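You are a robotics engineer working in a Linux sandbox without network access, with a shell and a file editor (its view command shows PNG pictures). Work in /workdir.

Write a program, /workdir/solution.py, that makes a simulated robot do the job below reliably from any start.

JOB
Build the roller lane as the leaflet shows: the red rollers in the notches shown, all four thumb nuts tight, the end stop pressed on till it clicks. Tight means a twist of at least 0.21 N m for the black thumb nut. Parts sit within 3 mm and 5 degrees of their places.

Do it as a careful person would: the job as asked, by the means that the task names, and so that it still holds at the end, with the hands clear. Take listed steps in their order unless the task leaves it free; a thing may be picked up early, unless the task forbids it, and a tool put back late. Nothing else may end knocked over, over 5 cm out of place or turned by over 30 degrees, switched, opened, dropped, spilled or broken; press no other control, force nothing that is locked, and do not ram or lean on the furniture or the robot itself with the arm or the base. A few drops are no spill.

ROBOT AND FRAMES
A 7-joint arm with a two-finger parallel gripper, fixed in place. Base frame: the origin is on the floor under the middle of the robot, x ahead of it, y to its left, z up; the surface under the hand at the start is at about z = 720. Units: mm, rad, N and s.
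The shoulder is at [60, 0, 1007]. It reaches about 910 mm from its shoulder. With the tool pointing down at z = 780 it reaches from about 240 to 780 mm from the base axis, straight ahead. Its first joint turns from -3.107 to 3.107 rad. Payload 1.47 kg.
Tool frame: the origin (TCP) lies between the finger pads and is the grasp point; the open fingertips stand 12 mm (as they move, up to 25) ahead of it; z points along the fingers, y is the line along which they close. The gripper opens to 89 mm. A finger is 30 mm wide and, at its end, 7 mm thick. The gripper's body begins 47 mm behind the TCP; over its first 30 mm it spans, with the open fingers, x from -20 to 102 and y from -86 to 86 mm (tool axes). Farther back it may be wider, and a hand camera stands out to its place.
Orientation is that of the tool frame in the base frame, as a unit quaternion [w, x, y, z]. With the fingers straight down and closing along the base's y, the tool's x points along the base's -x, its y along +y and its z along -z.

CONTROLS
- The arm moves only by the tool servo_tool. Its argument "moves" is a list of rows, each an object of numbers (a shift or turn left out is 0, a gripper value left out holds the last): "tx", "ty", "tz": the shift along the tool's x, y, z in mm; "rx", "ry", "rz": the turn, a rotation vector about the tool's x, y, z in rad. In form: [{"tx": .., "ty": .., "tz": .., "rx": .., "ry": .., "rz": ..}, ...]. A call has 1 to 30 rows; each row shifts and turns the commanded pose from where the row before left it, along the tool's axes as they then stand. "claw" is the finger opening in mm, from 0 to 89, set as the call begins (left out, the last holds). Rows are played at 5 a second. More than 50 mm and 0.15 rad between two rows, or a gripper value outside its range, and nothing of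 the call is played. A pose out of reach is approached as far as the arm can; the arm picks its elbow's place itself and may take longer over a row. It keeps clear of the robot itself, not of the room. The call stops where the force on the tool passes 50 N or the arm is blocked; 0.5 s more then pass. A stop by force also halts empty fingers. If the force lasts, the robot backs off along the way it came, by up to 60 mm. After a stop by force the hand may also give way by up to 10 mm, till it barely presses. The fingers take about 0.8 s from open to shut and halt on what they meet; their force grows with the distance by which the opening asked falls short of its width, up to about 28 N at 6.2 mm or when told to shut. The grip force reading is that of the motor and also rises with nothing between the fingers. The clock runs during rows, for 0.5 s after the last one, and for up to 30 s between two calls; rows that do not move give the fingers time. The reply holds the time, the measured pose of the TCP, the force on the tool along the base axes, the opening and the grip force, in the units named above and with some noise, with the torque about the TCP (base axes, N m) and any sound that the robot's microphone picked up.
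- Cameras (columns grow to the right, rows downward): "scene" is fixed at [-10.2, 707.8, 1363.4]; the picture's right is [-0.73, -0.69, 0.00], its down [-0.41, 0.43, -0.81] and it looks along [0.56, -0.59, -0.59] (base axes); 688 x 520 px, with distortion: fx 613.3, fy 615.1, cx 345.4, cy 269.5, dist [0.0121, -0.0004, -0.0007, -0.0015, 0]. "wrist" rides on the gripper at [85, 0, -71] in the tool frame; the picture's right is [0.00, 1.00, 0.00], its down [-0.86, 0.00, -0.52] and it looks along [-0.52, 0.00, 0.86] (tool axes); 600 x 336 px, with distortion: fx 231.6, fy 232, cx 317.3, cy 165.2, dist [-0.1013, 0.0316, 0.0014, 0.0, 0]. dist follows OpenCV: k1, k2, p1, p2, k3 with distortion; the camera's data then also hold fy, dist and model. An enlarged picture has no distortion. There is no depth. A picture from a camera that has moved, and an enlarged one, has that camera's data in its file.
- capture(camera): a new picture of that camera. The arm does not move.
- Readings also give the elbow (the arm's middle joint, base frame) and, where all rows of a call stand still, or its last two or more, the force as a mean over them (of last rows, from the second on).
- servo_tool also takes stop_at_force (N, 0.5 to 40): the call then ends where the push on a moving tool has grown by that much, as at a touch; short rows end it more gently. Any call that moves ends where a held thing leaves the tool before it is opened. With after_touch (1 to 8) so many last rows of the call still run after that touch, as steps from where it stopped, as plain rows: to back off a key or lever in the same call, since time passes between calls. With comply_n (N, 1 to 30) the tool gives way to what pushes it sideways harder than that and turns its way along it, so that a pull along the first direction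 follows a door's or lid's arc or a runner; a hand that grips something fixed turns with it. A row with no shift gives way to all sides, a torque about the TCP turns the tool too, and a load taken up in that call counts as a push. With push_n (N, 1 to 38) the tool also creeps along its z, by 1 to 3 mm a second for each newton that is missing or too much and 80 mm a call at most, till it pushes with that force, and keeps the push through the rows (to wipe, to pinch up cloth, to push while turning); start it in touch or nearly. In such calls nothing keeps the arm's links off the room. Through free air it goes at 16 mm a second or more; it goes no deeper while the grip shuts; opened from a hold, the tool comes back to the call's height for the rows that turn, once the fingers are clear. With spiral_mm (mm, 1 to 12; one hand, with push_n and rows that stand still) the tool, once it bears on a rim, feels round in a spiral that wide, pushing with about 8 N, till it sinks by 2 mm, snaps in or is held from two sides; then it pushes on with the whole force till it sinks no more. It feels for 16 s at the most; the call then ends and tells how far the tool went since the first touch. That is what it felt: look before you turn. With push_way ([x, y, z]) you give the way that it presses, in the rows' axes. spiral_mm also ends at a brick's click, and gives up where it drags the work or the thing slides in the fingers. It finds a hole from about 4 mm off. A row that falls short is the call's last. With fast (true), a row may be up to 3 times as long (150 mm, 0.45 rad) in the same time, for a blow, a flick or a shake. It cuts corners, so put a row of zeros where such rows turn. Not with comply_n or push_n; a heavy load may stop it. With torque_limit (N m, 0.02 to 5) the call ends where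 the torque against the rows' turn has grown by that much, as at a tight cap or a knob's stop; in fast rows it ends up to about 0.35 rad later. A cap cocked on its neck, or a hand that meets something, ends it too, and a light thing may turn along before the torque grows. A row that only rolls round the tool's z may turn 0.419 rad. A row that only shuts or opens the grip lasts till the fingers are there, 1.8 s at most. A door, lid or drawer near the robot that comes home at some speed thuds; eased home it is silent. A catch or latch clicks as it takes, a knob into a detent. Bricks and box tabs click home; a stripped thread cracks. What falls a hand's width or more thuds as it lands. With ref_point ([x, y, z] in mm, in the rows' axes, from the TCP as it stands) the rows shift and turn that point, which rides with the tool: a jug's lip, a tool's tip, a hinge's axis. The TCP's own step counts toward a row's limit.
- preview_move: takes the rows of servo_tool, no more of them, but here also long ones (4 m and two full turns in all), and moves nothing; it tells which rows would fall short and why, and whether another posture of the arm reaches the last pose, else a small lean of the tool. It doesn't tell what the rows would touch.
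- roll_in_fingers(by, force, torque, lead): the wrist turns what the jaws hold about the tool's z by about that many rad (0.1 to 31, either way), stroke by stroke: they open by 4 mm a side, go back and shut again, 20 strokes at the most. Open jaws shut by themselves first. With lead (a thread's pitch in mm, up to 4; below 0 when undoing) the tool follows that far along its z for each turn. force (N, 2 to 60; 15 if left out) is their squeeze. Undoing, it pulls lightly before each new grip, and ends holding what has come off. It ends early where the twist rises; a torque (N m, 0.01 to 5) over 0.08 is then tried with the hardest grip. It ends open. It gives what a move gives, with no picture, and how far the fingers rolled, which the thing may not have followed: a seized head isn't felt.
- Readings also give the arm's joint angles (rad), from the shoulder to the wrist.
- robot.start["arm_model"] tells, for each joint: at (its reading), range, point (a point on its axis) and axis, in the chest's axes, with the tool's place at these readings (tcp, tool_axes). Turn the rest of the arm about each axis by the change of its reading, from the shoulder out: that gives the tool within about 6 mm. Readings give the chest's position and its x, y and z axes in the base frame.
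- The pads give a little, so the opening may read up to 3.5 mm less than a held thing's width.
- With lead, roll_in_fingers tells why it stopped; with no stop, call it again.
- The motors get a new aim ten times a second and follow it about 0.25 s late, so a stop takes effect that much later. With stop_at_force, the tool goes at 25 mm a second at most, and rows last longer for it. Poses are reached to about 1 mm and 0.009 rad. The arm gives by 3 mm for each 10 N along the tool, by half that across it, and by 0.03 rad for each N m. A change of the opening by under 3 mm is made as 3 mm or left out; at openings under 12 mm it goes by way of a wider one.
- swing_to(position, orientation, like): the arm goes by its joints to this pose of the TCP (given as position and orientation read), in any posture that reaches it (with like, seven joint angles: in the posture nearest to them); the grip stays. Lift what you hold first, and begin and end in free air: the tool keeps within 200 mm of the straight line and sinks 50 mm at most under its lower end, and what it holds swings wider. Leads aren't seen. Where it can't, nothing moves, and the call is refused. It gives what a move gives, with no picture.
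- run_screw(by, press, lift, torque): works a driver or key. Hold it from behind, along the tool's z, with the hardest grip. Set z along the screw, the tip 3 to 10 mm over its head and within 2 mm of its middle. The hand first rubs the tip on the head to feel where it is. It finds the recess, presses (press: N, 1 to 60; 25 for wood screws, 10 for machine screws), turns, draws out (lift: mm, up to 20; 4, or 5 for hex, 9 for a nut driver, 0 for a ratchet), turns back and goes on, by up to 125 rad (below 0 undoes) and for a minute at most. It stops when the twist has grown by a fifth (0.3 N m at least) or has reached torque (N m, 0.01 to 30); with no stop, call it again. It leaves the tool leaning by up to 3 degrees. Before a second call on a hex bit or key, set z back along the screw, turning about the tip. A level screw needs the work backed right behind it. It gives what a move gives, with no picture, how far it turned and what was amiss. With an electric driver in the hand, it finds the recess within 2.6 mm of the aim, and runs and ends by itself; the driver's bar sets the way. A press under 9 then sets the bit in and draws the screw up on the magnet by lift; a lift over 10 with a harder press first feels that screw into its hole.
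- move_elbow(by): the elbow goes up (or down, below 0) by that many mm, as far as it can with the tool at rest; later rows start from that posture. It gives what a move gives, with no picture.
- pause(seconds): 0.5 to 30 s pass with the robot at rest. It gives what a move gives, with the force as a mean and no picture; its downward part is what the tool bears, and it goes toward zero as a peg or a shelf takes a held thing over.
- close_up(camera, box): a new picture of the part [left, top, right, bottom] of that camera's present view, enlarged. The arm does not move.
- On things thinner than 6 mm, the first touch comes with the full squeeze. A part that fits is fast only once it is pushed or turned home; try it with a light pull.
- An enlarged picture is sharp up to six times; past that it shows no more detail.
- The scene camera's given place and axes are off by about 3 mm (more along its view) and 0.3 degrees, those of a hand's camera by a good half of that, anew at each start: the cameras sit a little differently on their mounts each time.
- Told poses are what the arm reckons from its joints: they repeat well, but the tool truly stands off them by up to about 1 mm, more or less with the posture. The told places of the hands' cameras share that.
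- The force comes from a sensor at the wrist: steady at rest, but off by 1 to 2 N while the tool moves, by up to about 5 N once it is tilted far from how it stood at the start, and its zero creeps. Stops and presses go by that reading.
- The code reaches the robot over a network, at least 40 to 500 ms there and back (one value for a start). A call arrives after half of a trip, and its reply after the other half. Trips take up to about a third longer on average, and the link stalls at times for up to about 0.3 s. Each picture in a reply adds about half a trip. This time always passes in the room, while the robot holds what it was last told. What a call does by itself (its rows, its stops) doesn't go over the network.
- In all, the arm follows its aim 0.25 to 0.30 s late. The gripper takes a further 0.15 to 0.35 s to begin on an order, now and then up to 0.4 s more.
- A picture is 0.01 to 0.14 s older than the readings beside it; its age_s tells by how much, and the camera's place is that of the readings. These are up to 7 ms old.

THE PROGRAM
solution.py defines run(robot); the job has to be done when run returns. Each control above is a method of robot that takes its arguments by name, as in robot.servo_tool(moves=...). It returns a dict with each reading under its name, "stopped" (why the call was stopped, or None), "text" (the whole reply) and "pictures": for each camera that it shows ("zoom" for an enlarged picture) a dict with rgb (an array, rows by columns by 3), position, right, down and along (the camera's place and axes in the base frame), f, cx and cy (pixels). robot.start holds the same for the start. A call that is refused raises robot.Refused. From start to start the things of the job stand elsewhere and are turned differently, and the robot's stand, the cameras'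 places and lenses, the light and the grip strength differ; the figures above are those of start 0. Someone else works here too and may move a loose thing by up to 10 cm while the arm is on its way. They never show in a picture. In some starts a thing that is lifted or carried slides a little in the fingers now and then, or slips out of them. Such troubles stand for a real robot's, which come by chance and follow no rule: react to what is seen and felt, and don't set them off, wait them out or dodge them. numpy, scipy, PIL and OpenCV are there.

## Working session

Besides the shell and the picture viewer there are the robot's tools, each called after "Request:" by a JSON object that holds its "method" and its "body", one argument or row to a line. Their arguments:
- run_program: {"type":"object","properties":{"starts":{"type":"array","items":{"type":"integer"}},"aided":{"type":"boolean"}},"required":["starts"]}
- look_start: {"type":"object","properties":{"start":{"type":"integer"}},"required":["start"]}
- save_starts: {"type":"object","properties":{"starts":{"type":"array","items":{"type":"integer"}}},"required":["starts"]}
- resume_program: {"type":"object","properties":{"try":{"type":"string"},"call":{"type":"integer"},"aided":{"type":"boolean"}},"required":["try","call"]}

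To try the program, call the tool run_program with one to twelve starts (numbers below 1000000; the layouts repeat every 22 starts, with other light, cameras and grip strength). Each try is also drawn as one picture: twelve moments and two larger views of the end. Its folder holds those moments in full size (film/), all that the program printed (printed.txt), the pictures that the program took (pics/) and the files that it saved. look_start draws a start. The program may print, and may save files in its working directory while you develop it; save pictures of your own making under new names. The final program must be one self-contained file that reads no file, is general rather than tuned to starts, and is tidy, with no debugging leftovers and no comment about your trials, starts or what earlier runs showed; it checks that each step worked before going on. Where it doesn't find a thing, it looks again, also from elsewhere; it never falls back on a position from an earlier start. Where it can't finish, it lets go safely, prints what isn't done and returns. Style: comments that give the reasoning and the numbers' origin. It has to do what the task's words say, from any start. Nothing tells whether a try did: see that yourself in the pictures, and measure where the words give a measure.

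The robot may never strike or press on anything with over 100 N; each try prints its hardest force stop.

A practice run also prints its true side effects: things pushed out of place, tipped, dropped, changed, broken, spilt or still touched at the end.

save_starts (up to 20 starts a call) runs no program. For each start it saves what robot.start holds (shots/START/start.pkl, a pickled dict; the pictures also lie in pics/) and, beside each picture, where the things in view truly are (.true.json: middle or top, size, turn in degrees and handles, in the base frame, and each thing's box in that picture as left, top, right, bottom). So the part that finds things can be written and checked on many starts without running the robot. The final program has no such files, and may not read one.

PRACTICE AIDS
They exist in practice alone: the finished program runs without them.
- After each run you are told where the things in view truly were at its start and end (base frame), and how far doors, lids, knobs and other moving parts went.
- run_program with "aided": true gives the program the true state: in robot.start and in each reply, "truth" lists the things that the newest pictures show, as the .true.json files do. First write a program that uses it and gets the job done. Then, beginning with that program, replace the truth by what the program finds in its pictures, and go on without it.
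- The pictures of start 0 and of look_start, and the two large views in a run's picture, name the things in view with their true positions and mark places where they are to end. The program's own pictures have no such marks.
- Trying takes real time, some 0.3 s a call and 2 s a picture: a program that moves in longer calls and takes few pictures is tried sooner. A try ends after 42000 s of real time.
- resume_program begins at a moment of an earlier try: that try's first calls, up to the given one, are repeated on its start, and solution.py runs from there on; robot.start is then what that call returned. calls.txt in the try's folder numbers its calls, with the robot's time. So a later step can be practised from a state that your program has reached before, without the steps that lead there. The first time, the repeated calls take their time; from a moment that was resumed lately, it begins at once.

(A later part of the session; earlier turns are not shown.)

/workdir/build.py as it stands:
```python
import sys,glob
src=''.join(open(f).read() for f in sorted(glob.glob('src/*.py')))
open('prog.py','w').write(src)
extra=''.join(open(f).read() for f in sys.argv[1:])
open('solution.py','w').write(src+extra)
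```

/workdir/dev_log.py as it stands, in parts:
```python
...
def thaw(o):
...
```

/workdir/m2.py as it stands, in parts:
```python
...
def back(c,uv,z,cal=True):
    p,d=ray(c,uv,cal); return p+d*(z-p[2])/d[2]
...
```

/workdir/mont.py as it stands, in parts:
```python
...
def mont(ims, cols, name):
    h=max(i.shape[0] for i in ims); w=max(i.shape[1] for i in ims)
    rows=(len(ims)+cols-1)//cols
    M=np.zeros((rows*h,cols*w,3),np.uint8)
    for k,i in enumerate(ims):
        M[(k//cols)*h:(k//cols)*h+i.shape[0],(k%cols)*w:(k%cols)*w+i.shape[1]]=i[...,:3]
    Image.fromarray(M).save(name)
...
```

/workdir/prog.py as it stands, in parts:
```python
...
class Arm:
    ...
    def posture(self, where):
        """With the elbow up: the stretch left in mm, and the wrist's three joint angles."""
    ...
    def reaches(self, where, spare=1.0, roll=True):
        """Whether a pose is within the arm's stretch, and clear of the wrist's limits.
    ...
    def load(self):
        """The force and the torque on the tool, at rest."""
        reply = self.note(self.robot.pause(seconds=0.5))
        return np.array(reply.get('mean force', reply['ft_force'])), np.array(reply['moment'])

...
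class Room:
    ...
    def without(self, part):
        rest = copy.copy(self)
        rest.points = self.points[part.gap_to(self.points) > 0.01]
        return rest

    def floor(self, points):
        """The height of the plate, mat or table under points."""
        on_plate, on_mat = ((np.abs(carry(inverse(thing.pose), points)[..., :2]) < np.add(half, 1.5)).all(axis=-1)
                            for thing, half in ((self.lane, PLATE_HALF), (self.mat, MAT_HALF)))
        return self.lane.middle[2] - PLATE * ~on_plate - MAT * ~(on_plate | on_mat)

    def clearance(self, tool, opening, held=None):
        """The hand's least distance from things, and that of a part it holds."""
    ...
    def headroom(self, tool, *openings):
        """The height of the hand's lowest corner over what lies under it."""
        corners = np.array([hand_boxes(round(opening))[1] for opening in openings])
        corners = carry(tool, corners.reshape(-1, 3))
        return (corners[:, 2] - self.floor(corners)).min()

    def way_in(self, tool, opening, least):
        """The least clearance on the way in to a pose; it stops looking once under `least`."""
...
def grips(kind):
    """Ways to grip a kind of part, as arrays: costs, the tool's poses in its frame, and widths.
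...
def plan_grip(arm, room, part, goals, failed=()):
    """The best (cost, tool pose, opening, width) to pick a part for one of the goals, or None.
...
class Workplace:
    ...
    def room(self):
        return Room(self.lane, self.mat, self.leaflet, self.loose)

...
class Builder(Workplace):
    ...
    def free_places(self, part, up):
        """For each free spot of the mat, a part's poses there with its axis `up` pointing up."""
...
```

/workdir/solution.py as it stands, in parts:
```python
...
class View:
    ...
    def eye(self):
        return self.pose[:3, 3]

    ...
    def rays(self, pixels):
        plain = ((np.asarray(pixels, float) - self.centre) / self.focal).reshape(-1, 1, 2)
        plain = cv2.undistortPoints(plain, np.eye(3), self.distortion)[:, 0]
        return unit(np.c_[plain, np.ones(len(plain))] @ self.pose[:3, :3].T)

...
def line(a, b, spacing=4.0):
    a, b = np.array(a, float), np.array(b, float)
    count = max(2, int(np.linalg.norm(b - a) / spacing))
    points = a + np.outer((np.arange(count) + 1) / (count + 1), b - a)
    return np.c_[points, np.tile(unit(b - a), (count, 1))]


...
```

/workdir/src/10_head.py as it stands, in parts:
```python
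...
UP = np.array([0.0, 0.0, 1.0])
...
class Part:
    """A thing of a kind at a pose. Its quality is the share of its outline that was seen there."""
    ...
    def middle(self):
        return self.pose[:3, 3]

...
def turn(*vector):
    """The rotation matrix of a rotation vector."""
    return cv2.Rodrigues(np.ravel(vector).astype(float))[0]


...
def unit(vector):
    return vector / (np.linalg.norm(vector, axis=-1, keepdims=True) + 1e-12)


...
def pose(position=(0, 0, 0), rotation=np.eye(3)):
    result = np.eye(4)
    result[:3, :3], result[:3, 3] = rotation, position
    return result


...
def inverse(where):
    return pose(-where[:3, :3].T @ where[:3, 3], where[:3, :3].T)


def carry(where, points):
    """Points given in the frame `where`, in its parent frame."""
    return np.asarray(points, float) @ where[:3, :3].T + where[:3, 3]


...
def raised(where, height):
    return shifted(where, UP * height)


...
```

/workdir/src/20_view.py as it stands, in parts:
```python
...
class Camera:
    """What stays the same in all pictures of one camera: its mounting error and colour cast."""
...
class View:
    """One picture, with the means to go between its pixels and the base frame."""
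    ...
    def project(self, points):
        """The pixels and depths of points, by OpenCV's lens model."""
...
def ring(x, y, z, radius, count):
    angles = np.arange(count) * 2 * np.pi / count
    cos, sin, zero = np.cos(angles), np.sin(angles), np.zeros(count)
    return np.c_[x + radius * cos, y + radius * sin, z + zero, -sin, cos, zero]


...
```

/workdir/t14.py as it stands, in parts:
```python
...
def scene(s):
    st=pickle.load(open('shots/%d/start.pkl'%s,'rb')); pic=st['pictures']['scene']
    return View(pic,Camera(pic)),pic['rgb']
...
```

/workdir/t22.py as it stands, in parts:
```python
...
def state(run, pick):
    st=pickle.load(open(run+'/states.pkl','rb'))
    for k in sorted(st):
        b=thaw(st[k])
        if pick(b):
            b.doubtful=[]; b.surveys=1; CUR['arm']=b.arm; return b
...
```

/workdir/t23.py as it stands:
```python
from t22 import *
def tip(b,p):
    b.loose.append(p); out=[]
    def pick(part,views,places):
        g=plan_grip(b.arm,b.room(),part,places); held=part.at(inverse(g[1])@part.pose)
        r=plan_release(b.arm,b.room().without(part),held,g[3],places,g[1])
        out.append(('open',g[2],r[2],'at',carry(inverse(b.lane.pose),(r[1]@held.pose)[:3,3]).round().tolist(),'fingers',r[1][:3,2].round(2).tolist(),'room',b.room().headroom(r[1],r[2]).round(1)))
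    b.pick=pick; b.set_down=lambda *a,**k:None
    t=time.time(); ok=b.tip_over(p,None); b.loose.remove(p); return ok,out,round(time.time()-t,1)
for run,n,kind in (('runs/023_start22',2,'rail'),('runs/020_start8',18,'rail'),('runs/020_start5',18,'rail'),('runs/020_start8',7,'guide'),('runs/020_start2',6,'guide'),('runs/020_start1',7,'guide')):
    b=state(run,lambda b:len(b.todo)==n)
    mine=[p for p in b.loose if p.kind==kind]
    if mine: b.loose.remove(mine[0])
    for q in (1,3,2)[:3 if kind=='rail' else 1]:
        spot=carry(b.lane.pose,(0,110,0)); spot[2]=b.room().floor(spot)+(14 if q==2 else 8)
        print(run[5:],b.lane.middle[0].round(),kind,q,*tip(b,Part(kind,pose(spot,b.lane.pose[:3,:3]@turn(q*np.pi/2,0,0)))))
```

```bash
cd /workdir && cat dev_log.py && python3 build.py dev_log.py && sed -i "s/('runs\/023_start22',2,'rail'),//" t23.py && time python3 t23.py; cat dev_x.py; ls runs | tail -20
```

```text
# ---- development only ----
import pickle, time, traceback, sys
np.set_printoptions(precision=2, suppress=True, linewidth=220)
LOG, TRACE, T0 = [], [], time.time()
CUR = {'arm': None, 'depth': 0, 'job': None}
def say(*a):
    arm = CUR['arm']
    TRACE.append('%6.1f %5.0f %s%s' % (arm.reply['clock'] if arm else 0, time.time() - T0, ' ' * CUR['depth'], ' '.join(str(x) for x in a)))
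def pp(w):
    return '%s %s' % (w[:3, 3], 1000 * turn_vector(w[:3, :3]).round(4))
_vi = View.__init__
def _view_init(self, picture, camera, tool=None, opening=None):
    _vi(self, picture, camera, tool, opening)
    self.picture, self.opening_, self.index = picture, opening, None
View.__init__ = _view_init
_av = Arm.view
def _arm_view(self, points=None):
    v = _av(self, points)
    if v.index is None:
        v.index = len(LOG)
        pic = dict(v.picture); pic['rgb'] = cv2.imencode('.jpg', pic['rgb'], [cv2.IMWRITE_JPEG_QUALITY, 95, cv2.IMWRITE_JPEG_SAMPLING_FACTOR, cv2.IMWRITE_JPEG_SAMPLING_FACTOR_444])[1]
        f = sys._getframe(1); tags = []
        while f and len(tags) < 3:
            if f.f_code.co_name not in ('view', '_arm_view', '<listcomp>', '<lambda>', '<genexpr>', 'wrapped', 'look'): tags.append(f.f_code.co_name)
            f = f.f_back
        job = CUR['job']
        LOG.append(dict(pic=pic, tool=v.tool, opening=v.opening_, error=self.camera.error.copy(), gains=self.camera.gains, tag='<'.join(tags), clock=self.reply['clock'], fits=[],
                        held=job and job.held and (job.held.kind, job.held.pose)))
    return v
Arm.view = _arm_view
def pack(p):
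    return (p.kind, p.pose.copy(), p.quality, [(b.kind, b.pose) for b in getattr(p, 'built', [])])
def _wrap_fit(name):
    inner = globals()[name]
    def wrapped(views, start, *a, **k):
        r = inner(views, start, *a, **k)
        caller = sys._getframe(1).f_code.co_name
        if caller not in ('<genexpr>', 'refind_lane', 'find_parts', 'part_at', 'read_panel', 'find_plate'):
            s = start if name == 'fit' else start[0]
            d = inverse(s.pose) @ r.pose
            say('fit', caller, r.kind, 'views', [v.index for v in views], 'q %.2f' % r.quality, np.array([support([v], r) for v in views]), 'moved', d[:3, 3], (1000 * turn_vector(d[:3, :3])).round(1))
            for v in views:
                if v.index is not None: LOG[v.index]['fits'].append(pack(r) + (caller, s.pose))
        return r
    globals()[name] = wrapped
_wrap_fit('fit'); _wrap_fit('best_fit')
def _wrap(cls, name, after=None):
    inner = getattr(cls, name)
    def wrapped(self, *a, **k):
        CUR['job'] = self
        if name in ('install', 'recover', 'centre_rollers'):
            self.in_recover = name == 'recover'; STATES[CALLS[0]] = freeze(self)
        say(name, *[x if isinstance(x, str) else '%s %s tilt %.2f q %.2f' % (x.kind, carry(inverse(self.lane.pose), x.middle), np.arccos(np.clip(x.pose[2, 2], -1, 1)), x.quality) if isinstance(x, Part) else x[:3, 3] if isinstance(x, np.ndarray) and x.shape == (4, 4) else '' for x in a], 'call', CALLS[0])
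        CUR['depth'] += 1
        try:
            r = inner(self, *a, **k)
            if after: after(self, r)
            return r
        except Setback as e:
            if not hasattr(e, 'said'): e.said = True; say('!! SETBACK', e)
            raise
        finally: CUR['depth'] -= 1
    setattr(cls, name, wrapped)
def _loose(self, r):
    say('loose', '; '.join('%s %s %.2f' % (p.kind, carry(inverse(self.lane.pose), p.middle).round(), p.quality) for p in self.loose))
def _held(self, r):
    say('held', self.held.pose[:3, 3], 'x', self.held.pose[:3, 0].round(3), 'z', self.held.pose[:3, 2].round(3), 'open', self.arm.opening, 'lean', yaw_and_lean(self.arm.tool)[1], 'joints', np.array(self.arm.reply['joint angles']), 'model roll %.2f' % self.arm.posture(self.arm.tool).roll)
for n, f in (('survey', _loose), ('calibrate', lambda s, r: say('lane', pp(s.lane.pose), 'cam', pp(s.arm.camera.error))), ('measure_lane', None), ('read_leaflet', lambda s, r: say(r))):
    _wrap(Workplace, n, f)
_wrap(Workplace, 'straighten'); _wrap(Workplace, 'refind_lane')
for n, f in (('install', None), ('inspect', None), ('pick', _held), ('measure_hold', _held), ('lower', lambda s, r: say('->', r)), ('tighten', None), ('press', None), ('recover', None), ('set_down', None), ('stopover', lambda s, r: say('->', len(r), r and (carry(inverse(s.lane.pose), r[0][:3, 3]), r[0][2, :3]))), ('drag_clear', None), ('tip_over', lambda s, r: say('->', r)), ('right_way_up', lambda s, r: say(r.pose[:3, 2])), ('confirm', None), ('centre_rollers', None), ('slide', None)):
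    if hasattr(Builder, n): _wrap(Builder, n, f)
CALLS, JOINTS, STATES = [0], [], {}
def freeze(o):
    if isinstance(o, (Spy,)): return None
    if type(o).__name__ in ('Builder', 'Arm', 'Camera', 'Part', 'Lane'):
        d = dict(o.__dict__)
        if 'lens' in d: d['lens'] = dict(d['lens'], rgb=d['lens']['rgb'].shape)
        if 'reply' in d: d['reply'] = {k: v for k, v in d['reply'].items() if k in ('clock', 'joint angles', 'stopped')}
        return {'__cls': type(o).__name__, 'd': {k: freeze(v) for k, v in d.items()}}
    if isinstance(o, (list, tuple)): return type(o)(freeze(v) for v in o)
    if isinstance(o, dict): return {k: freeze(v) for k, v in o.items()}
    if isinstance(o, np.ndarray): return {'__arr': o.tolist()}
    if isinstance(o, np.generic): return o.item()
    return o
def thaw(o):
    if isinstance(o, dict) and '__cls' in o:
        x = object.__new__(globals()[o['__cls']]); x.__dict__.update({k: thaw(v) for k, v in o['d'].items()})
        if hasattr(x, 'lens'): x.lens['rgb'] = np.zeros(x.lens['rgb'], np.uint8); x.gains = x.gains.astype(np.float32)
        return x
    if isinstance(o, dict) and '__arr' in o: return np.array(o['__arr'])
    if isinstance(o, (list, tuple)): return type(o)(thaw(v) for v in o)
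    if isinstance(o, dict): return {k: thaw(v) for k, v in o.items()}
    return o
class Spy:
    def __init__(self, robot): self._r = robot; self.start = robot.start; self.Refused = robot.Refused
    def __getattr__(self, name):
        def call(**k):
            CALLS[0] += 1
            r = getattr(self._r, name)(**k)
            if 'joint angles' in r and name not in ('capture', 'close_up'):
                JOINTS.append('%d %.1f %s %s %s j %s elbow %s' % (CALLS[0], r['clock'], name, r['position'], r['orientation'], r['joint angles'], r['elbow']))
            for l in r['text'].split('\n'):
                if 'short' in l or 'reach' in l: say('. SHORT', CALLS[0], l[:200], r.get('joint angles'))
            if name in ('roll_in_fingers', 'pause') or r.get('stopped') or 'stop_at_force' in k or 'push_n' in k or r.get('sound') or 'sound' in r['text'] or 'hear' in r['text']:
                extra = {x: r[x] for x in r if x not in KNOWN}
                say('.', name, {x: k[x] for x in k if x != 'moves'}, 'pos', r.get('position'), 'F', r.get('ft_force'), 'M', r.get('moment'), 'op', r.get('opening'), 'stopped:', r.get('stopped'), extra or '')
            return r
        return call
KNOWN = {'clock', 'position', 'orientation', 'ft_force', 'moment', 'opening', 'grasp_force', 'joint angles', 'elbow', 'chest position', 'chest axes', 'stopped', 'text', 'pictures', 'truth'}
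_ai = Arm.__init__
def _arm_init(self, robot):
    _ai(self, robot); CUR['arm'] = self
Arm.__init__ = _arm_init
_as = Arm.settle
def _settle(self, goal, *a, **k):
    c = CALLS[0]; _as(self, goal, *a, **k)
    say('settle calls', CALLS[0] - c, 'miss', self.tool[:3, 3] - goal[:3, 3], (1000 * turn_vector(self.tool[:3, :3] @ goal[:3, :3].T)).round(1))
Arm.settle = _settle
def save_log():
    pickle.dump(LOG, open('views.pkl', 'wb'))
    pickle.dump(STATES, open('states.pkl', 'wb'))
    open('joints.txt', 'w').write('\n'.join(JOINTS) + '\n')
    open('trace.txt', 'w').write('\n'.join(TRACE) + '\n')
_prepare = Builder.prepare
def _prep0(self):
    self.todo = _prepare(self); return self.todo
Builder.prepare = _prep0
_run = run
def run(robot):
    try:
        _run(Spy(robot))
    except Exception:
        say(traceback.format_exc()); print(traceback.format_exc()[-900:])
    finally:
        say('end'); print('calls', CALLS[0], 'real', int(time.time() - T0))
        save_log()
020_start8 524.0 rail 1 False [] 0.4
020_start8 524.0 rail 3 False [] 0.4
020_start8 524.0 rail 2 False [] 0.4
020_start5 624.0 rail 1 False [] 0.4
020_start5 624.0 rail 3 False [] 0.4
020_start5 624.0 rail 2 False [] 0.4
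020_start8 524.0 guide 1 False [] 1.8
020_start2 575.0 guide 1 True [('open', np.float64(26.0), np.float64(20.0), 'at', [-111.0, 216.0, 5.0], 'fingers', [-0.74, 0.0, -0.67], 'room', np.float64(0.8))] 3.5
020_start1 524.0 guide 1 False [] 1.0
CHANCE.update(rail=1.0, red=1.0)
_prep1 = Builder.prepare
def _prep2(self):
    steps = _prep1(self)
    for part in (max([p for p in self.loose if p.kind == 'white'], key=lambda p: -p.middle[0]), [p for p in self.loose if p.kind == 'nut'][0]):
        part, views = self.inspect(part)
        self.drag_clear(part)
    self.survey()
    return steps[:3]
Builder.prepare = _prep2
015_start0
016_start0
017_start0
018_start0
019_start0
020_start0
020_start1
020_start10
020_start11
020_start2
020_start3
020_start4
020_start5
020_start6
020_start7
020_start8
020_start9
021_start3
022_start22
023_start22
real	0m9.267s
user	0m8.838s
sys	0m0.558s
```

```bash
cd /workdir && cat > t25.py <<'E'
from t22 import *
for run,n,kind in (('runs/020_start8',18,'rail'),('runs/020_start5',18,'rail'),('runs/020_start8',7,'guide'),('runs/020_start1',7,'guide')):
    b=state(run,lambda b:len(b.todo)==n)
    print(run,b.lane.middle.round(),[(p.kind,carry(inverse(b.lane.pose),p.middle).round()[:2].tolist()) for p in b.loose])
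    mine=[p for p in b.loose if p.kind==kind]
    if mine: b.loose.remove(mine[0])
    spot=carry(b.lane.pose,(0,110,0)); spot[2]=b.room().floor(spot)+8
    p=Part(kind,pose(spot,b.lane.pose[:3,:3]@turn(np.pi/2,0,0))); b.loose.append(p)
    lying = np.round(p.pose[2, :3]) * (0, 1, 1)
    up = np.cos(0.84) * lying + np.sin(0.84) * UP
    for places in b.free_places(p,unit(up)):
        print('  place',carry(inverse(b.lane.pose),places[0][:3,3]).round(),len(places),bool(plan_grip(b.arm,b.room(),p,places)))
    print('  grip in place',plan_grip(b.arm,b.room(),p,[raised(p.pose,4)]) is not None)
E
python3 t25.py
```

```text
runs/020_start8 [524.  20. 732.] [('rail', [0.0, 156.0]), ('guide', [0.0, 197.0]), ('guide', [0.0, 237.0]), ('red', [-339.0, 61.0]), ('red', [340.0, 61.0]), ('stop', [393.0, -54.0]), ('white', [-341.0, 9.0]), ('white', [341.0, 9.0]), ('white', [340.0, 164.0]), ('white', [340.0, 112.0]), ('white', [-340.0, 217.0]), ('white', [-340.0, 165.0]), ('white', [-340.0, 112.0]), ('white', [392.0, 243.0]), ('nut', [-276.0, -70.0]), ('nut', [341.0, -47.0]), ('nut', [-331.0, -127.0]), ('nut', [353.0, -101.0])]
  place [ -0. 142.  10.] 2 False
  place [ -0. 117.  10.] 2 False
  grip in place True
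runs/020_start5 [ 624. -131.  731.] [('rail', [1.0, 155.0]), ('guide', [1.0, 196.0]), ('guide', [1.0, 236.0]), ('red', [341.0, 61.0]), ('red', [-339.0, 61.0]), ('stop', [393.0, -53.0]), ('white', [341.0, 9.0]), ('white', [341.0, 164.0]), ('white', [341.0, 112.0]), ('white', [-339.0, 112.0]), ('white', [-339.0, 164.0]), ('white', [-390.0, -62.0]), ('white', [360.0, 273.0]), ('white', [-371.0, 238.0]), ('nut', [332.0, -53.0]), ('nut', [-265.0, -132.0]), ('nut', [-271.0, -54.0]), ('nut', [274.0, -53.0])]
  place [  2. 141.  10.] 2 False
  place [  2. 116.  10.] 2 False
  grip in place True
runs/020_start8 [524.  20. 732.] [('guide', [0.0, 197.0]), ('guide', [0.0, 237.0]), ('stop', [393.0, -54.0]), ('nut', [-276.0, -70.0]), ('nut', [341.0, -47.0]), ('nut', [-331.0, -127.0]), ('nut', [353.0, -101.0])]
  place [ -0. 167.   5.] 2 False
  place [ -0. 142.   5.] 2 False
  place [ -0. 192.   5.] 2 False
  place [ -0. 117.   5.] 2 False
  place [-110.  167.    5.] 2 False
  place [-110.  122.    5.] 2 False
  place [110. 167.   5.] 2 False
  place [110. 122.   5.] 2 False
  place [-200.  167.    5.] 2 False
  place [-200.  122.    5.] 2 False
  place [200. 167.   5.] 2 False
  place [200. 122.   5.] 2 False
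  grip in place True
runs/020_start1 [524. -80. 732.] [('guide', [-25.0, 242.0]), ('guide', [0.0, 197.0]), ('stop', [392.0, -53.0]), ('nut', [272.0, -53.0]), ('nut', [-271.0, -36.0]), ('nut', [-331.0, -53.0]), ('nut', [331.0, -53.0])]
  place [  1. 142.   5.] 2 False
  place [  1. 117.   5.] 2 False
  place [-109.  122.    5.] 2 False
  place [111. 122.   5.] 2 False
  place [-199.  122.    5.] 2 False
  place [201. 123.   5.] 2 False
  grip in place True
```

View /workdir/start0/pics/000_scene.png

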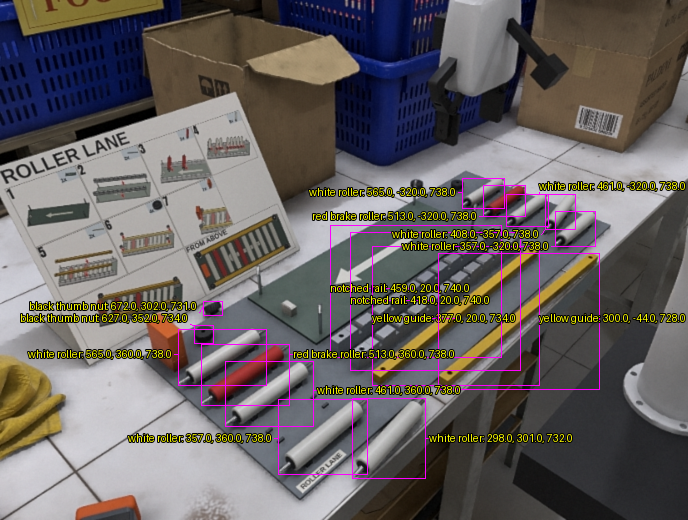

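```bash
cd /workdir && cat > t25.py <<'E'
from t22 import *
for run,n,kind in (('runs/020_start8',18,'rail'),('runs/020_start5',18,'rail'),('runs/020_start8',7,'guide')):
    b=state(run,lambda b:len(b.todo)==n)
    mine=[p for p in b.loose if p.kind==kind]
    if mine: b.loose.remove(mine[0])
    spot=carry(b.lane.pose,(0,110,0)); spot[2]=b.room().floor(spot)+8
    p=Part(kind,pose(spot,b.lane.pose[:3,:3]@turn(np.pi/2,0,0))); b.loose.append(p)
    lying = np.round(p.pose[2, :3]) * (0, 1, 1)
    up = np.cos(0.84) * lying + np.sin(0.84) * UP
    c,T,W=grips(kind); room=b.room().without(p)
    for places in list(b.free_places(p,unit(up)))[:3]:
      for place in places:
        for i in (-2,-1):
            tool=place@T[i]
            print(kind,carry(inverse(b.lane.pose),place[:3,3]).round(),W[i],tool[:3,2].round(2),'reach',b.arm.reaches(tool),b.arm.reaches(raised(tool,70)),np.round(b.arm.posture(tool),2),'head %.1f %.1f'%(room.headroom(tool,W[i]),room.headroom(tool,W[i]+4)),'clear %.1f %.1f'%(room.clearance(tool,W[i]),room.way_in(tool,W[i]+4,-5)))
    print(b.mat.middle,b.lane.middle)
E
python3 t25.py
```

```text
rail [ -0. 142.  10.] 28.0 [ 0.74 -0.   -0.67] reach False False [477.97   3.     0.65  -1.58] head 2.5 1.2 clear -2.5 -4.5
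rail [ -0. 142.  10.] 28.0 [ 0.74 -0.   -0.67] reach False False [477.97   3.     0.65   1.57] head 2.5 1.2 clear -2.5 -4.5
rail [ -0. 142.  10.] 28.0 [-0.74  0.   -0.67] reach True True [171.33   0.03   1.46  -1.55] head 2.5 1.2 clear -26.1 -26.1
rail [ -0. 142.  10.] 28.0 [-0.74  0.   -0.67] reach True True [171.33   0.03   1.46   1.59] head 2.5 1.2 clear -26.1 -26.1
rail [ -0. 117.  10.] 28.0 [ 0.74 -0.   -0.67] reach False False [453.49   3.02   0.63  -1.59] head 2.5 1.1 clear -3.5 -3.3
rail [ -0. 117.  10.] 28.0 [ 0.74 -0.   -0.67] reach False False [453.49   3.02   0.63   1.55] head 2.5 1.1 clear -3.5 -3.3
rail [ -0. 117.  10.] 28.0 [-0.74  0.   -0.67] reach True True [146.39   0.03   1.52  -1.55] head 2.5 1.1 clear -51.1 -51.1
rail [ -0. 117.  10.] 28.0 [-0.74  0.   -0.67] reach True True [146.39   0.03   1.52   1.59] head 2.5 1.1 clear -51.1 -51.1
[442.18  19.5  725.55] [524.1   19.59 731.53]
rail [  2. 141.  10.] 28.0 [ 0.74 -0.   -0.67] reach False False [359.75   2.59   0.57  -1.3 ] head 2.4 1.1 clear -2.3 -4.3
rail [  2. 141.  10.] 28.0 [ 0.74 -0.   -0.67] reach False False [359.75   2.59   0.57   1.84] head 2.4 1.1 clear -2.3 -4.3
rail [  2. 141.  10.] 28.0 [-0.74  0.   -0.67] reach True True [59.24  0.15  1.74 -1.73] head 2.4 1.1 clear -26.2 -26.2
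rail [  2. 141.  10.] 28.0 [-0.74  0.   -0.67] reach True True [59.24  0.15  1.74  1.41] head 2.4 1.1 clear -26.2 -26.2
rail [  2. 116.  10.] 28.0 [ 0.74 -0.   -0.67] reach False False [337.19   2.61   0.54  -1.28] head 2.4 1.1 clear -3.5 -3.3
rail [  2. 116.  10.] 28.0 [ 0.74 -0.   -0.67] reach False False [337.19   2.61   0.54   1.86] head 2.4 1.1 clear -3.5 -3.3
rail [  2. 116.  10.] 28.0 [-0.74  0.   -0.67] reach True True [34.77  0.15  1.83 -1.74] head 2.4 1.1 clear -51.2 -51.2
rail [  2. 116.  10.] 28.0 [-0.74  0.   -0.67] reach True True [34.77  0.15  1.83  1.4 ] head 2.4 1.1 clear -51.2 -51.2
[ 542.47 -128.93  724.64] [ 623.74 -130.71  730.66]
guide [ -0. 167.   5.] 16.0 [ 0.74 -0.   -0.67] reach False False [501.9    2.99   0.69  -1.59] head 2.5 1.0 clear -0.9 -2.9
guide [ -0. 167.   5.] 16.0 [ 0.74 -0.   -0.67] reach False False [501.9    2.99   0.69   1.56] head 2.5 1.0 clear -0.9 -2.9
guide [ -0. 167.   5.] 16.0 [-0.74  0.   -0.67] reach True True [195.86   0.03   1.41  -1.55] head 2.5 1.0 clear -5.1 -5.1
guide [ -0. 167.   5.] 16.0 [-0.74  0.   -0.67] reach True True [195.86   0.03   1.41   1.59] head 2.5 1.0 clear -5.1 -5.1
guide [ -0. 142.   5.] 16.0 [ 0.74 -0.   -0.67] reach False False [477.41   3.     0.68  -1.57] head 2.5 1.0 clear -2.5 -4.5
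guide [ -0. 142.   5.] 16.0 [ 0.74 -0.   -0.67] reach False False [477.41   3.     0.68   1.57] head 2.5 1.0 clear -2.5 -4.5
guide [ -0. 142.   5.] 16.0 [-0.74  0.   -0.67] reach True True [170.94   0.03   1.46  -1.55] head 2.5 1.0 clear -26.2 -26.2
guide [ -0. 142.   5.] 16.0 [-0.74  0.   -0.67] reach True True [170.94   0.03   1.46   1.59] head 2.5 1.0 clear -26.2 -26.2
guide [ -0. 192.   5.] 16.0 [ 0.74 -0.   -0.67] reach False False [526.31   2.98   0.69  -1.61] head 2.5 1.1 clear 0.6 -1.4
guide [ -0. 192.   5.] 16.0 [ 0.74 -0.   -0.67] reach False False [526.31   2.98   0.69   1.53] head 2.5 1.1 clear 0.6 -1.4
guide [ -0. 192.   5.] 16.0 [-0.74  0.   -0.67] reach True True [220.78   0.03   1.36  -1.55] head 2.5 1.1 clear 9.2 -11.9
guide [ -0. 192.   5.] 16.0 [-0.74  0.   -0.67] reach True True [220.78   0.03   1.36   1.59] head 2.5 1.1 clear 9.2 -11.9
[442.18  19.5  725.55] [524.11  19.63 731.53]
```

```bash
cd /workdir && ls shots | head -30; ls runs/020_start5 runs/020_start5/film | head -40; cat off.py; cat show.py
```

```text
0
1
10
11
2
3
4
5
6
7
8
9
runs/020_start5:
calls.txt
film
film.png
joints.txt
pics
printed.txt
solution.py
states.pkl
trace.txt
views.pkl

runs/020_start5/film:
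00_0s.png
01_37s.png
02_83s.png
03_105s.png
04_153s.png
05_221s.png
06_314s.png
07_436s.png
08_609s.png
09_715s.png
10_835s.png
11_965s.png
"""offline helpers"""
import pickle, numpy as np, cv2, importlib, sys
import prog
from prog import *
from mont import mont
np.set_printoptions(precision=2, suppress=True, linewidth=220)
def load(d, camera=None, use_error=False):
    L = pickle.load(open(d + '/views.pkl', 'rb'))
    out = []
    for e in L:
        pic = dict(e['pic']); pic['rgb'] = cv2.imdecode(pic['rgb'], 1)
        if camera is None:
            camera = Camera(pic); camera.gains = e['gains']
        cam = camera
        if use_error:
            cam = Camera.__new__(Camera); cam.lens = camera.lens; cam.gains = e['gains']; cam.error = e['error']
        v = View(pic, cam, e['tool'], e['opening']); v.entry = e; v.rgb = pic['rgb']; out.append(v)
    return out, camera
def draw(v, items=(), scale=1, mask=False, base=None):
    im = np.clip(v.image, 0, 255).astype(np.uint8) if base is None else base
    if mask: im = (im * (0.5 + 0.5 * v.free[..., None])).astype(np.uint8)
    if scale != 1: im = cv2.resize(im, None, fx=scale, fy=scale, interpolation=cv2.INTER_CUBIC)
    for part in items:
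        where = part.pose; o = part.outline(carry(inverse(where), v.eye))
        p = carry(where, o[:, :3]); p = p[v.shows(p)]
        if len(p) == 0: continue
        for x, y in v.project(p)[0]:
            cv2.circle(im, (int(round((x + .5) * scale - .5)), int(round((y + .5) * scale - .5))), 0 if scale < 2 else 1, (255, 0, 255), -1)
    return im
"""python3 show.py dir out cols scale idx... : views with their last fit"""
from off import *
def unpack(f):
    kind,p,q,built=f[:4]
    if kind=='lane':
        L=Lane(p); L.built=[Part(k,w) for k,w in built]; return L
    return Part(kind,p)
if __name__=='__main__':
    d,out,cols,scale=sys.argv[1],sys.argv[2],int(sys.argv[3]),float(sys.argv[4])
    V,cam=load(d,use_error=True)
    ims=[]
    for a in sys.argv[5:]:
        plain=a.endswith('p'); i=int(a.rstrip('p')); v=V[i]
        fits=v.entry['fits']
        items=[] if plain else [unpack(f) for f in {f[0]:f for f in fits}.values()]
        im=draw(v,items,scale)
        cv2.putText(im,'%d %s'%(i,v.entry['tag'][:40]),(3,12),0,0.4,(0,255,0),1)
        ims.append(im)
    mont(ims,cols,'v/'+out+'.png')
```

```bash
cd /workdir && cat > t26.py <<'E'
from off import *
ims=[]
for s in (0,1,2,3,5,8):
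    st=pickle.load(open('shots/%d/start.pkl'%s,'rb')); pic=st['pictures']['scene']
    S=pickle.load(open('runs/020_start%d/states.pkl'%s,'rb')); b=thaw(S[sorted(S)[0]])
    cam=Camera(pic); v=View(pic,cam); im=pic['rgb'].copy()
    for y,c in ((-195,(255,0,255)),(-250,(0,255,0)),(-300,(0,255,255)),(-350,(255,255,0))):
        p=carry(b.lane.pose,[(x,y,-12) for x in range(-600,601,10)]); 
        for u,w in v.project(p)[0]: cv2.circle(im,(int(u),int(w)),1,c,-1)
    cv2.putText(im,'%d x=%d'%(s,b.lane.middle[0]),(3,12),0,0.5,(0,255,0),1); ims.append(im)
mont(ims,3,'v/back.png')
E
python3 t26.py
```

```text
Traceback (most recent call last):
  File "/workdir/t26.py", line 5, in <module>
    S=pickle.load(open('runs/020_start%d/states.pkl'%s,'rb')); b=thaw(S[sorted(S)[0]])
                                                                 ^^^^
NameError: name 'thaw' is not defined
```

View /workdir/v/back.png

```text
The path /workdir/v/back.png does not exist. Please provide a valid path.
```

```bash
cd /workdir && sed -i 's/^from off import \*/from off import *\nfrom solution import thaw/' t26.py && python3 t26.py
```

```text
(no output)
```

View /workdir/v/back.png

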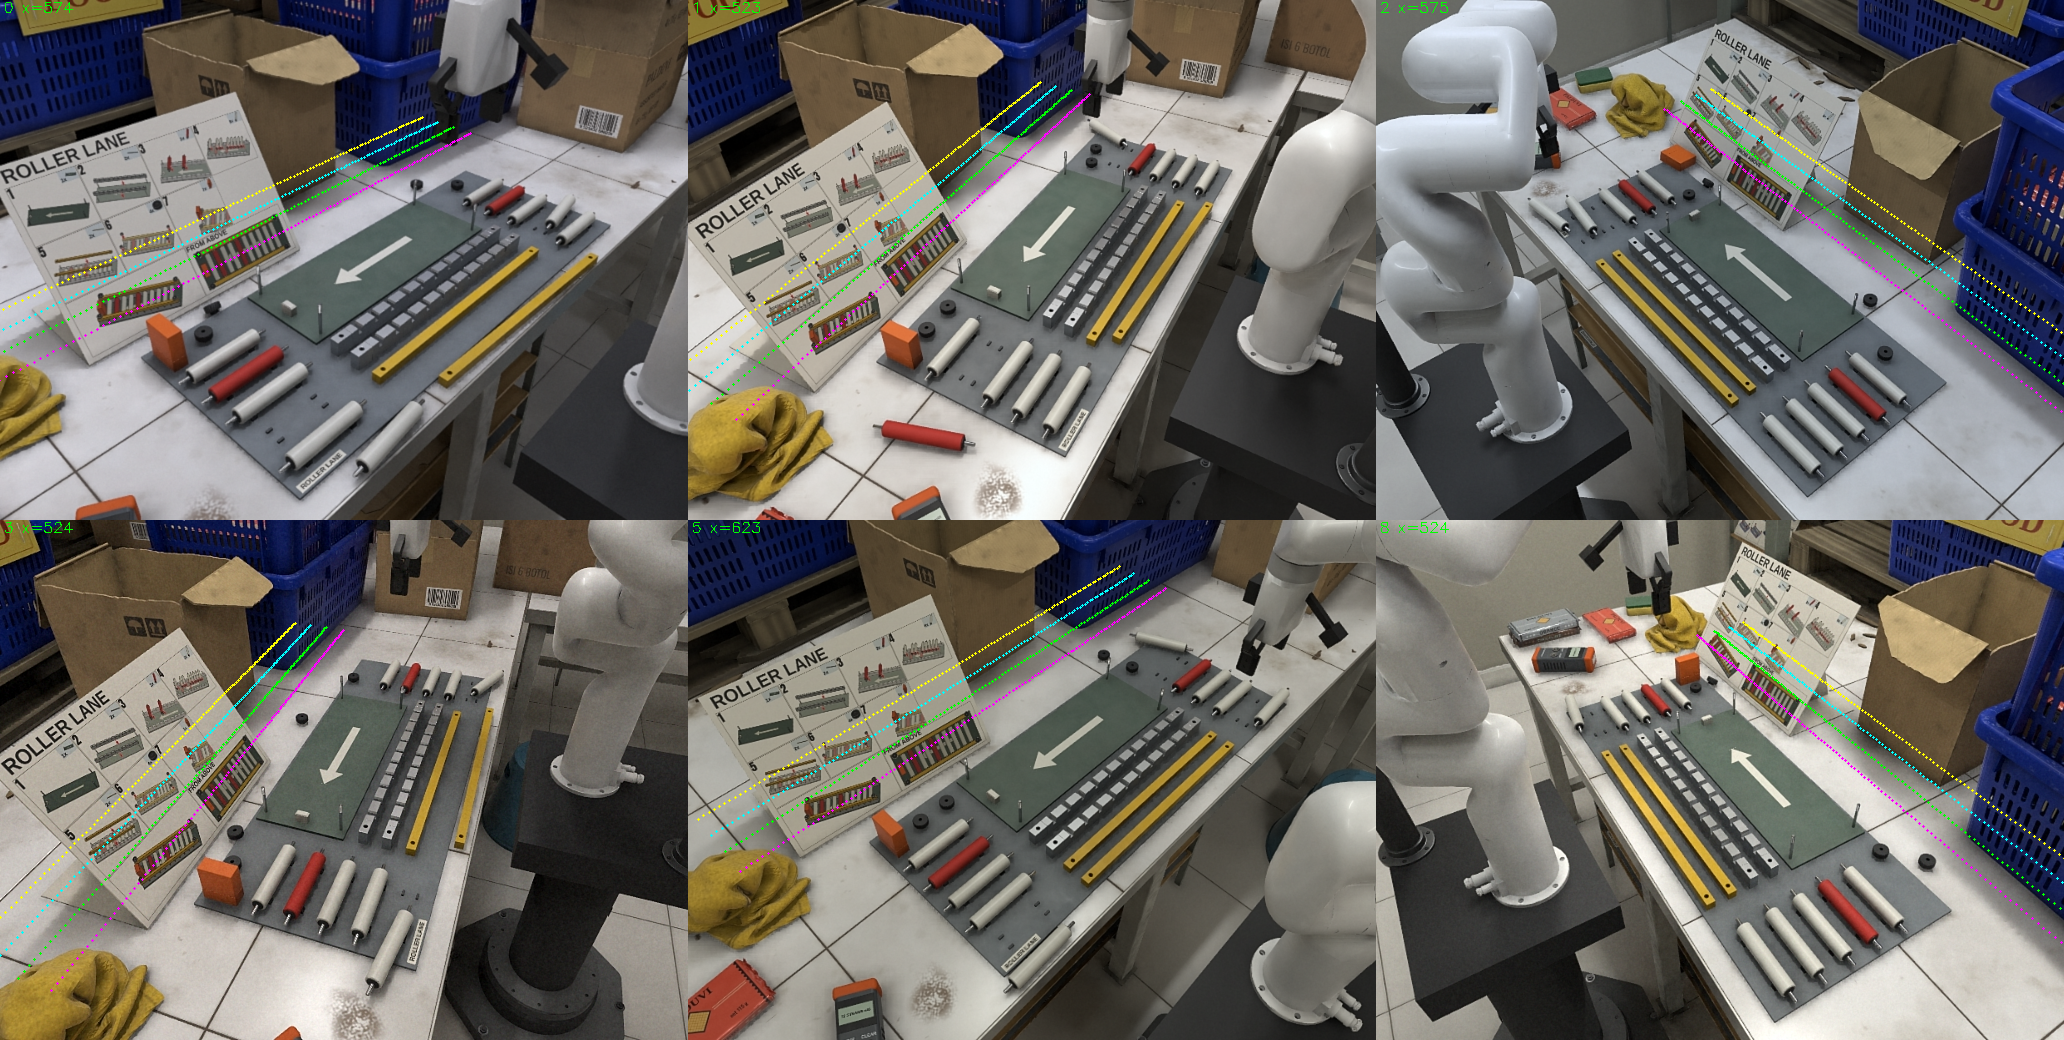

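```bash
cd /workdir && cat > t26.py <<'E'
from off import *
from solution import thaw
ims=[]
for s,(x,y) in ((0,(130,0)),(8,(440,20)),(3,(30,10)),(2,(440,20))):
    st=pickle.load(open('shots/%d/start.pkl'%s,'rb')); pic=st['pictures']['scene']
    im=cv2.resize(pic['rgb'][y:y+200,x:x+248],None,fx=3,fy=3,interpolation=cv2.INTER_CUBIC)
    for u in range(0,248,20): cv2.putText(im,str(x+u),(3*u,10),0,0.35,(0,255,0),1); cv2.line(im,(3*u,12),(3*u,18),(0,255,0))
    for u in range(20,200,20): cv2.putText(im,str(y+u),(8,3*u+3),0,0.35,(0,255,0),1); cv2.line(im,(0,3*u),(6,3*u),(0,255,0))
    ims.append(im)
mont(ims,2,'v/back.png')
S=pickle.load(open('runs/020_start0/states.pkl','rb')); b=thaw(S[sorted(S)[0]]); print(b.arm.wrist_back,b.arm.wrist_aside)
E
python3 t26.py
```

```text
246.75508467186523 75.96168895292224
```

View /workdir/v/back.png

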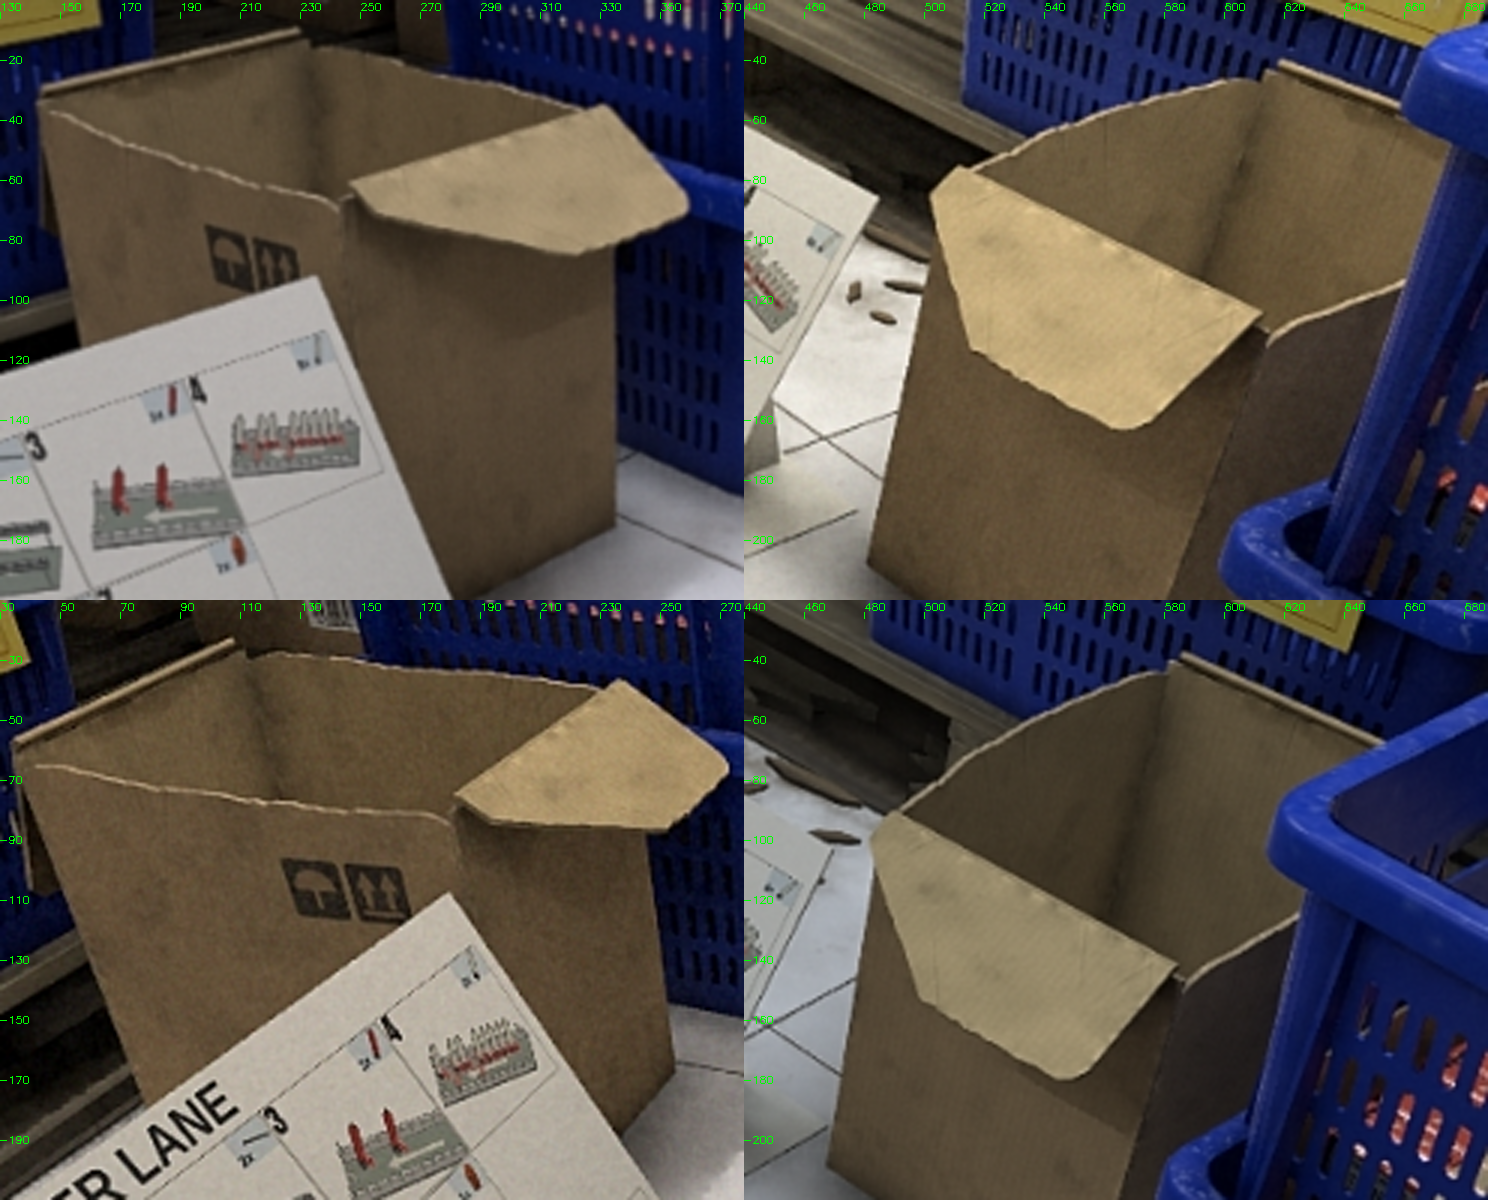

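```bash
cd /workdir && cat > t26.py <<'E'
from off import *
from solution import thaw
P={'outer':{0:(359,67),8:(567,163),3:(272,66),2:(548,180)},'mid':{0:(322,85),8:(516,136),3:(251,86),2:(499,153)},'hinge':{0:(333,35),8:(612,125),3:(236,37),2:(584,142)}}
for name,obs in P.items():
    A=np.zeros((3,3)); c=np.zeros(3); R=[]
    for s,px in obs.items():
        pic=pickle.load(open('shots/%d/start.pkl'%s,'rb'))['pictures']['scene']
        S=pickle.load(open('runs/020_start%d/states.pkl'%s,'rb')); b=thaw(S[sorted(S)[0]])
        v=View(pic,Camera(pic)); inv=inverse(b.lane.pose)
        e=carry(inv,v.eye); d=inv[:3,:3]@v.rays([px])[0]; M=np.eye(3)-np.outer(d,d); A+=M; c+=M@e; R.append((M,e))
    x=np.linalg.solve(A,c); print(name,x.round(),[np.linalg.norm(M@(x-e)).round(1) for M,e in R])
E
python3 t26.py
```

```text
outer [-192. -213.  249.] [np.float64(1.8), np.float64(2.8), np.float64(2.1), np.float64(3.5)]
mid [ -83. -207.  247.] [np.float64(4.5), np.float64(3.7), np.float64(4.3), np.float64(3.6)]
hinge [-197. -290.  297.] [np.float64(5.1), np.float64(3.2), np.float64(4.1), np.float64(2.2)]
```

```bash
cd /workdir && cat > t26.py <<'E'
from off import *
from scipy.spatial.transform import Rotation
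ims=[]
import glob
for s in range(12):
    st=pickle.load(open('shots/%d/start.pkl'%s,'rb')); pic=st['pictures']['scene']
    w,x,y,z=st['orientation']; tool=pose(st['position'],Rotation.from_quat([x,y,z,w]).as_matrix())
    v=View(pic,Camera(pic)); p=v.project(carry(tool,[(0,0,-300)]))[0]; print(s,p.round())
E
python3 t26.py; ls runs/020_start8/film; cat runs/020_start8/film/*.json 2>/dev/null | head -5
```

```text
0 [[ 507. -183.]]
1 [[430. -99.]]
2 [[124. -34.]]
3 [[ 417. -145.]]
4 [[ 69. -97.]]
5 [[647. -66.]]
6 [[ 70. -69.]]
7 [[ 534. -155.]]
8 [[ 252. -141.]]
9 [[ 662. -141.]]
10 [[ 474. -114.]]
11 [[ 202. -118.]]
00_0s.png
01_49s.png
02_92s.png
03_156s.png
04_224s.png
05_346s.png
06_480s.png
07_694s.png
08_811s.png
09_1041s.png
10_1275s.png
11_1569s.png
```

View /workdir/runs/020_start8/film.png

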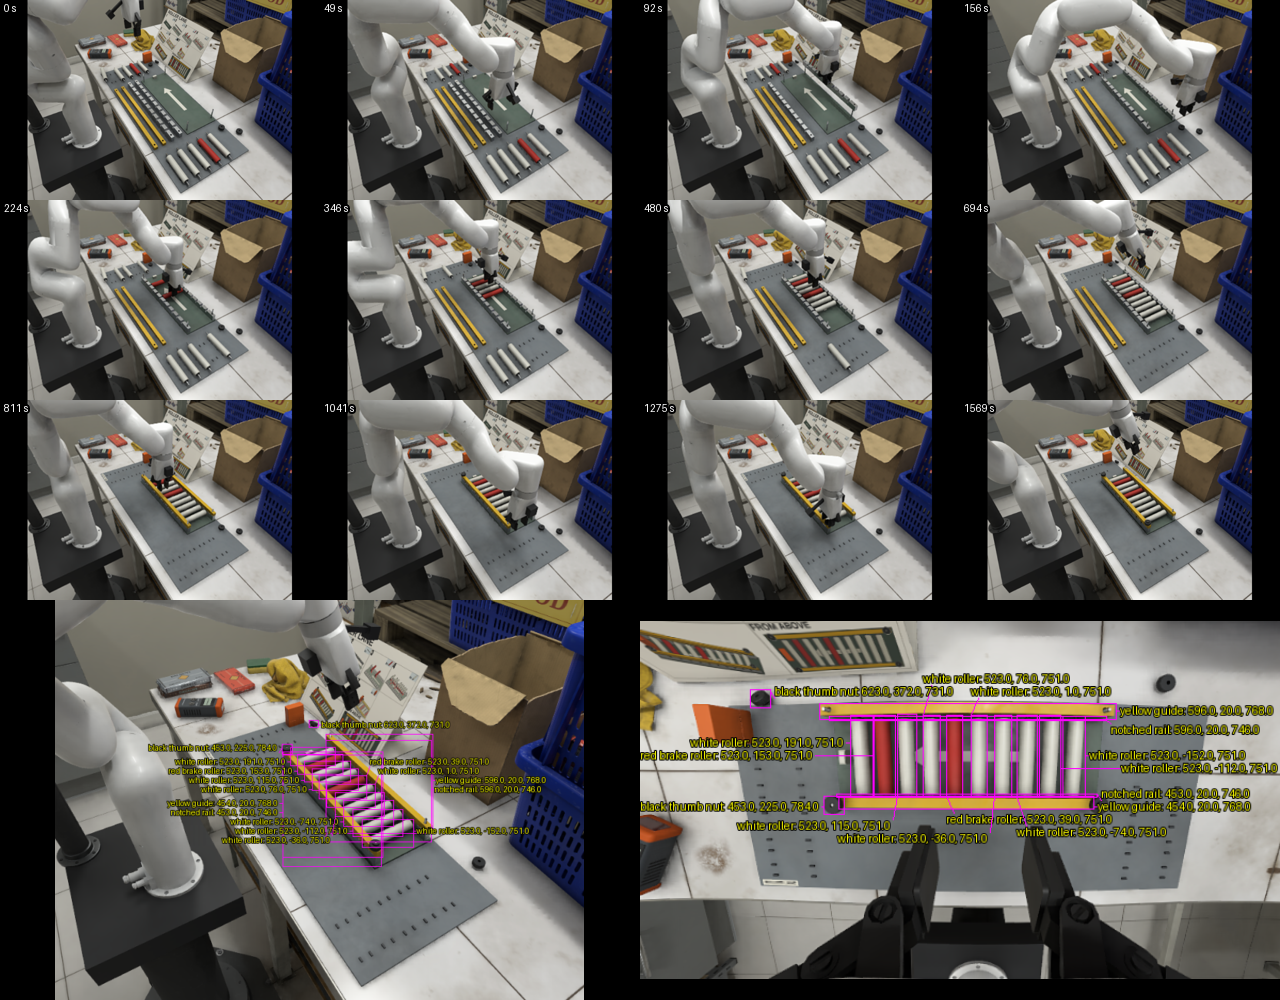

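```bash
cd /workdir && cat > t26.py <<'E'
from off import *
from scipy.spatial.transform import Rotation
import re
from PIL import Image
pic=pickle.load(open('shots/8/start.pkl','rb'))['pictures']['scene']; v=View(pic,Camera(pic))
L=[l for l in open('runs/020_start8/joints.txt')]
ims=[]
for f,t in (('09_1041s',1041),('10_1275s',1275),('03_156s',156)):
    l=min(L,key=lambda l:abs(float(l.split()[1])-t-0.5)); a=re.findall(r'\[([^\]]*)\]',l); print(l[:120])
    p=eval(a[0]); w,x,y,z=eval(a[1]); tool=pose(p,Rotation.from_quat([x,y,z,w]).as_matrix())
    im=np.array(Image.open('runs/020_start8/film/%s.png'%f).convert('RGB')); im=cv2.resize(im,None,fx=2,fy=2)
    for d,c in ((230,(255,0,0)),(280,(0,255,0)),(300,(0,0,255)),(400,(255,0,255))):
        for u,w_ in v.project(carry(tool,ring(0,0,-d,45,40)[:,:3]))[0]: cv2.circle(im,(int(2*u),int(2*w_)),1,c,-1)
    ims.append(im[100:700,700:1250])
mont(ims,3,'v/back.png')
E
python3 t26.py
```

```text
560 1041.3 servo_tool [453.0, -252.1, 850.1] [-0.001, 0.708, 0.706, -0.001] j [-0.36, 0.159, -0.215, 2.215, 0.045, 0.777
670 1275.1 roll_in_fingers [453.6, -185.8, 809.8] [0.006, 0.022, 1.0, 0.002] j [-0.035, 0.159, -0.405, 2.374, 0.124, 0.6
101 156.4 servo_tool [595.2, -251.4, 849.5] [-0.001, 0.708, 0.706, 0.001] j [0.003, 0.593, -0.543, 1.66, 0.358, 0.99, -2
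```

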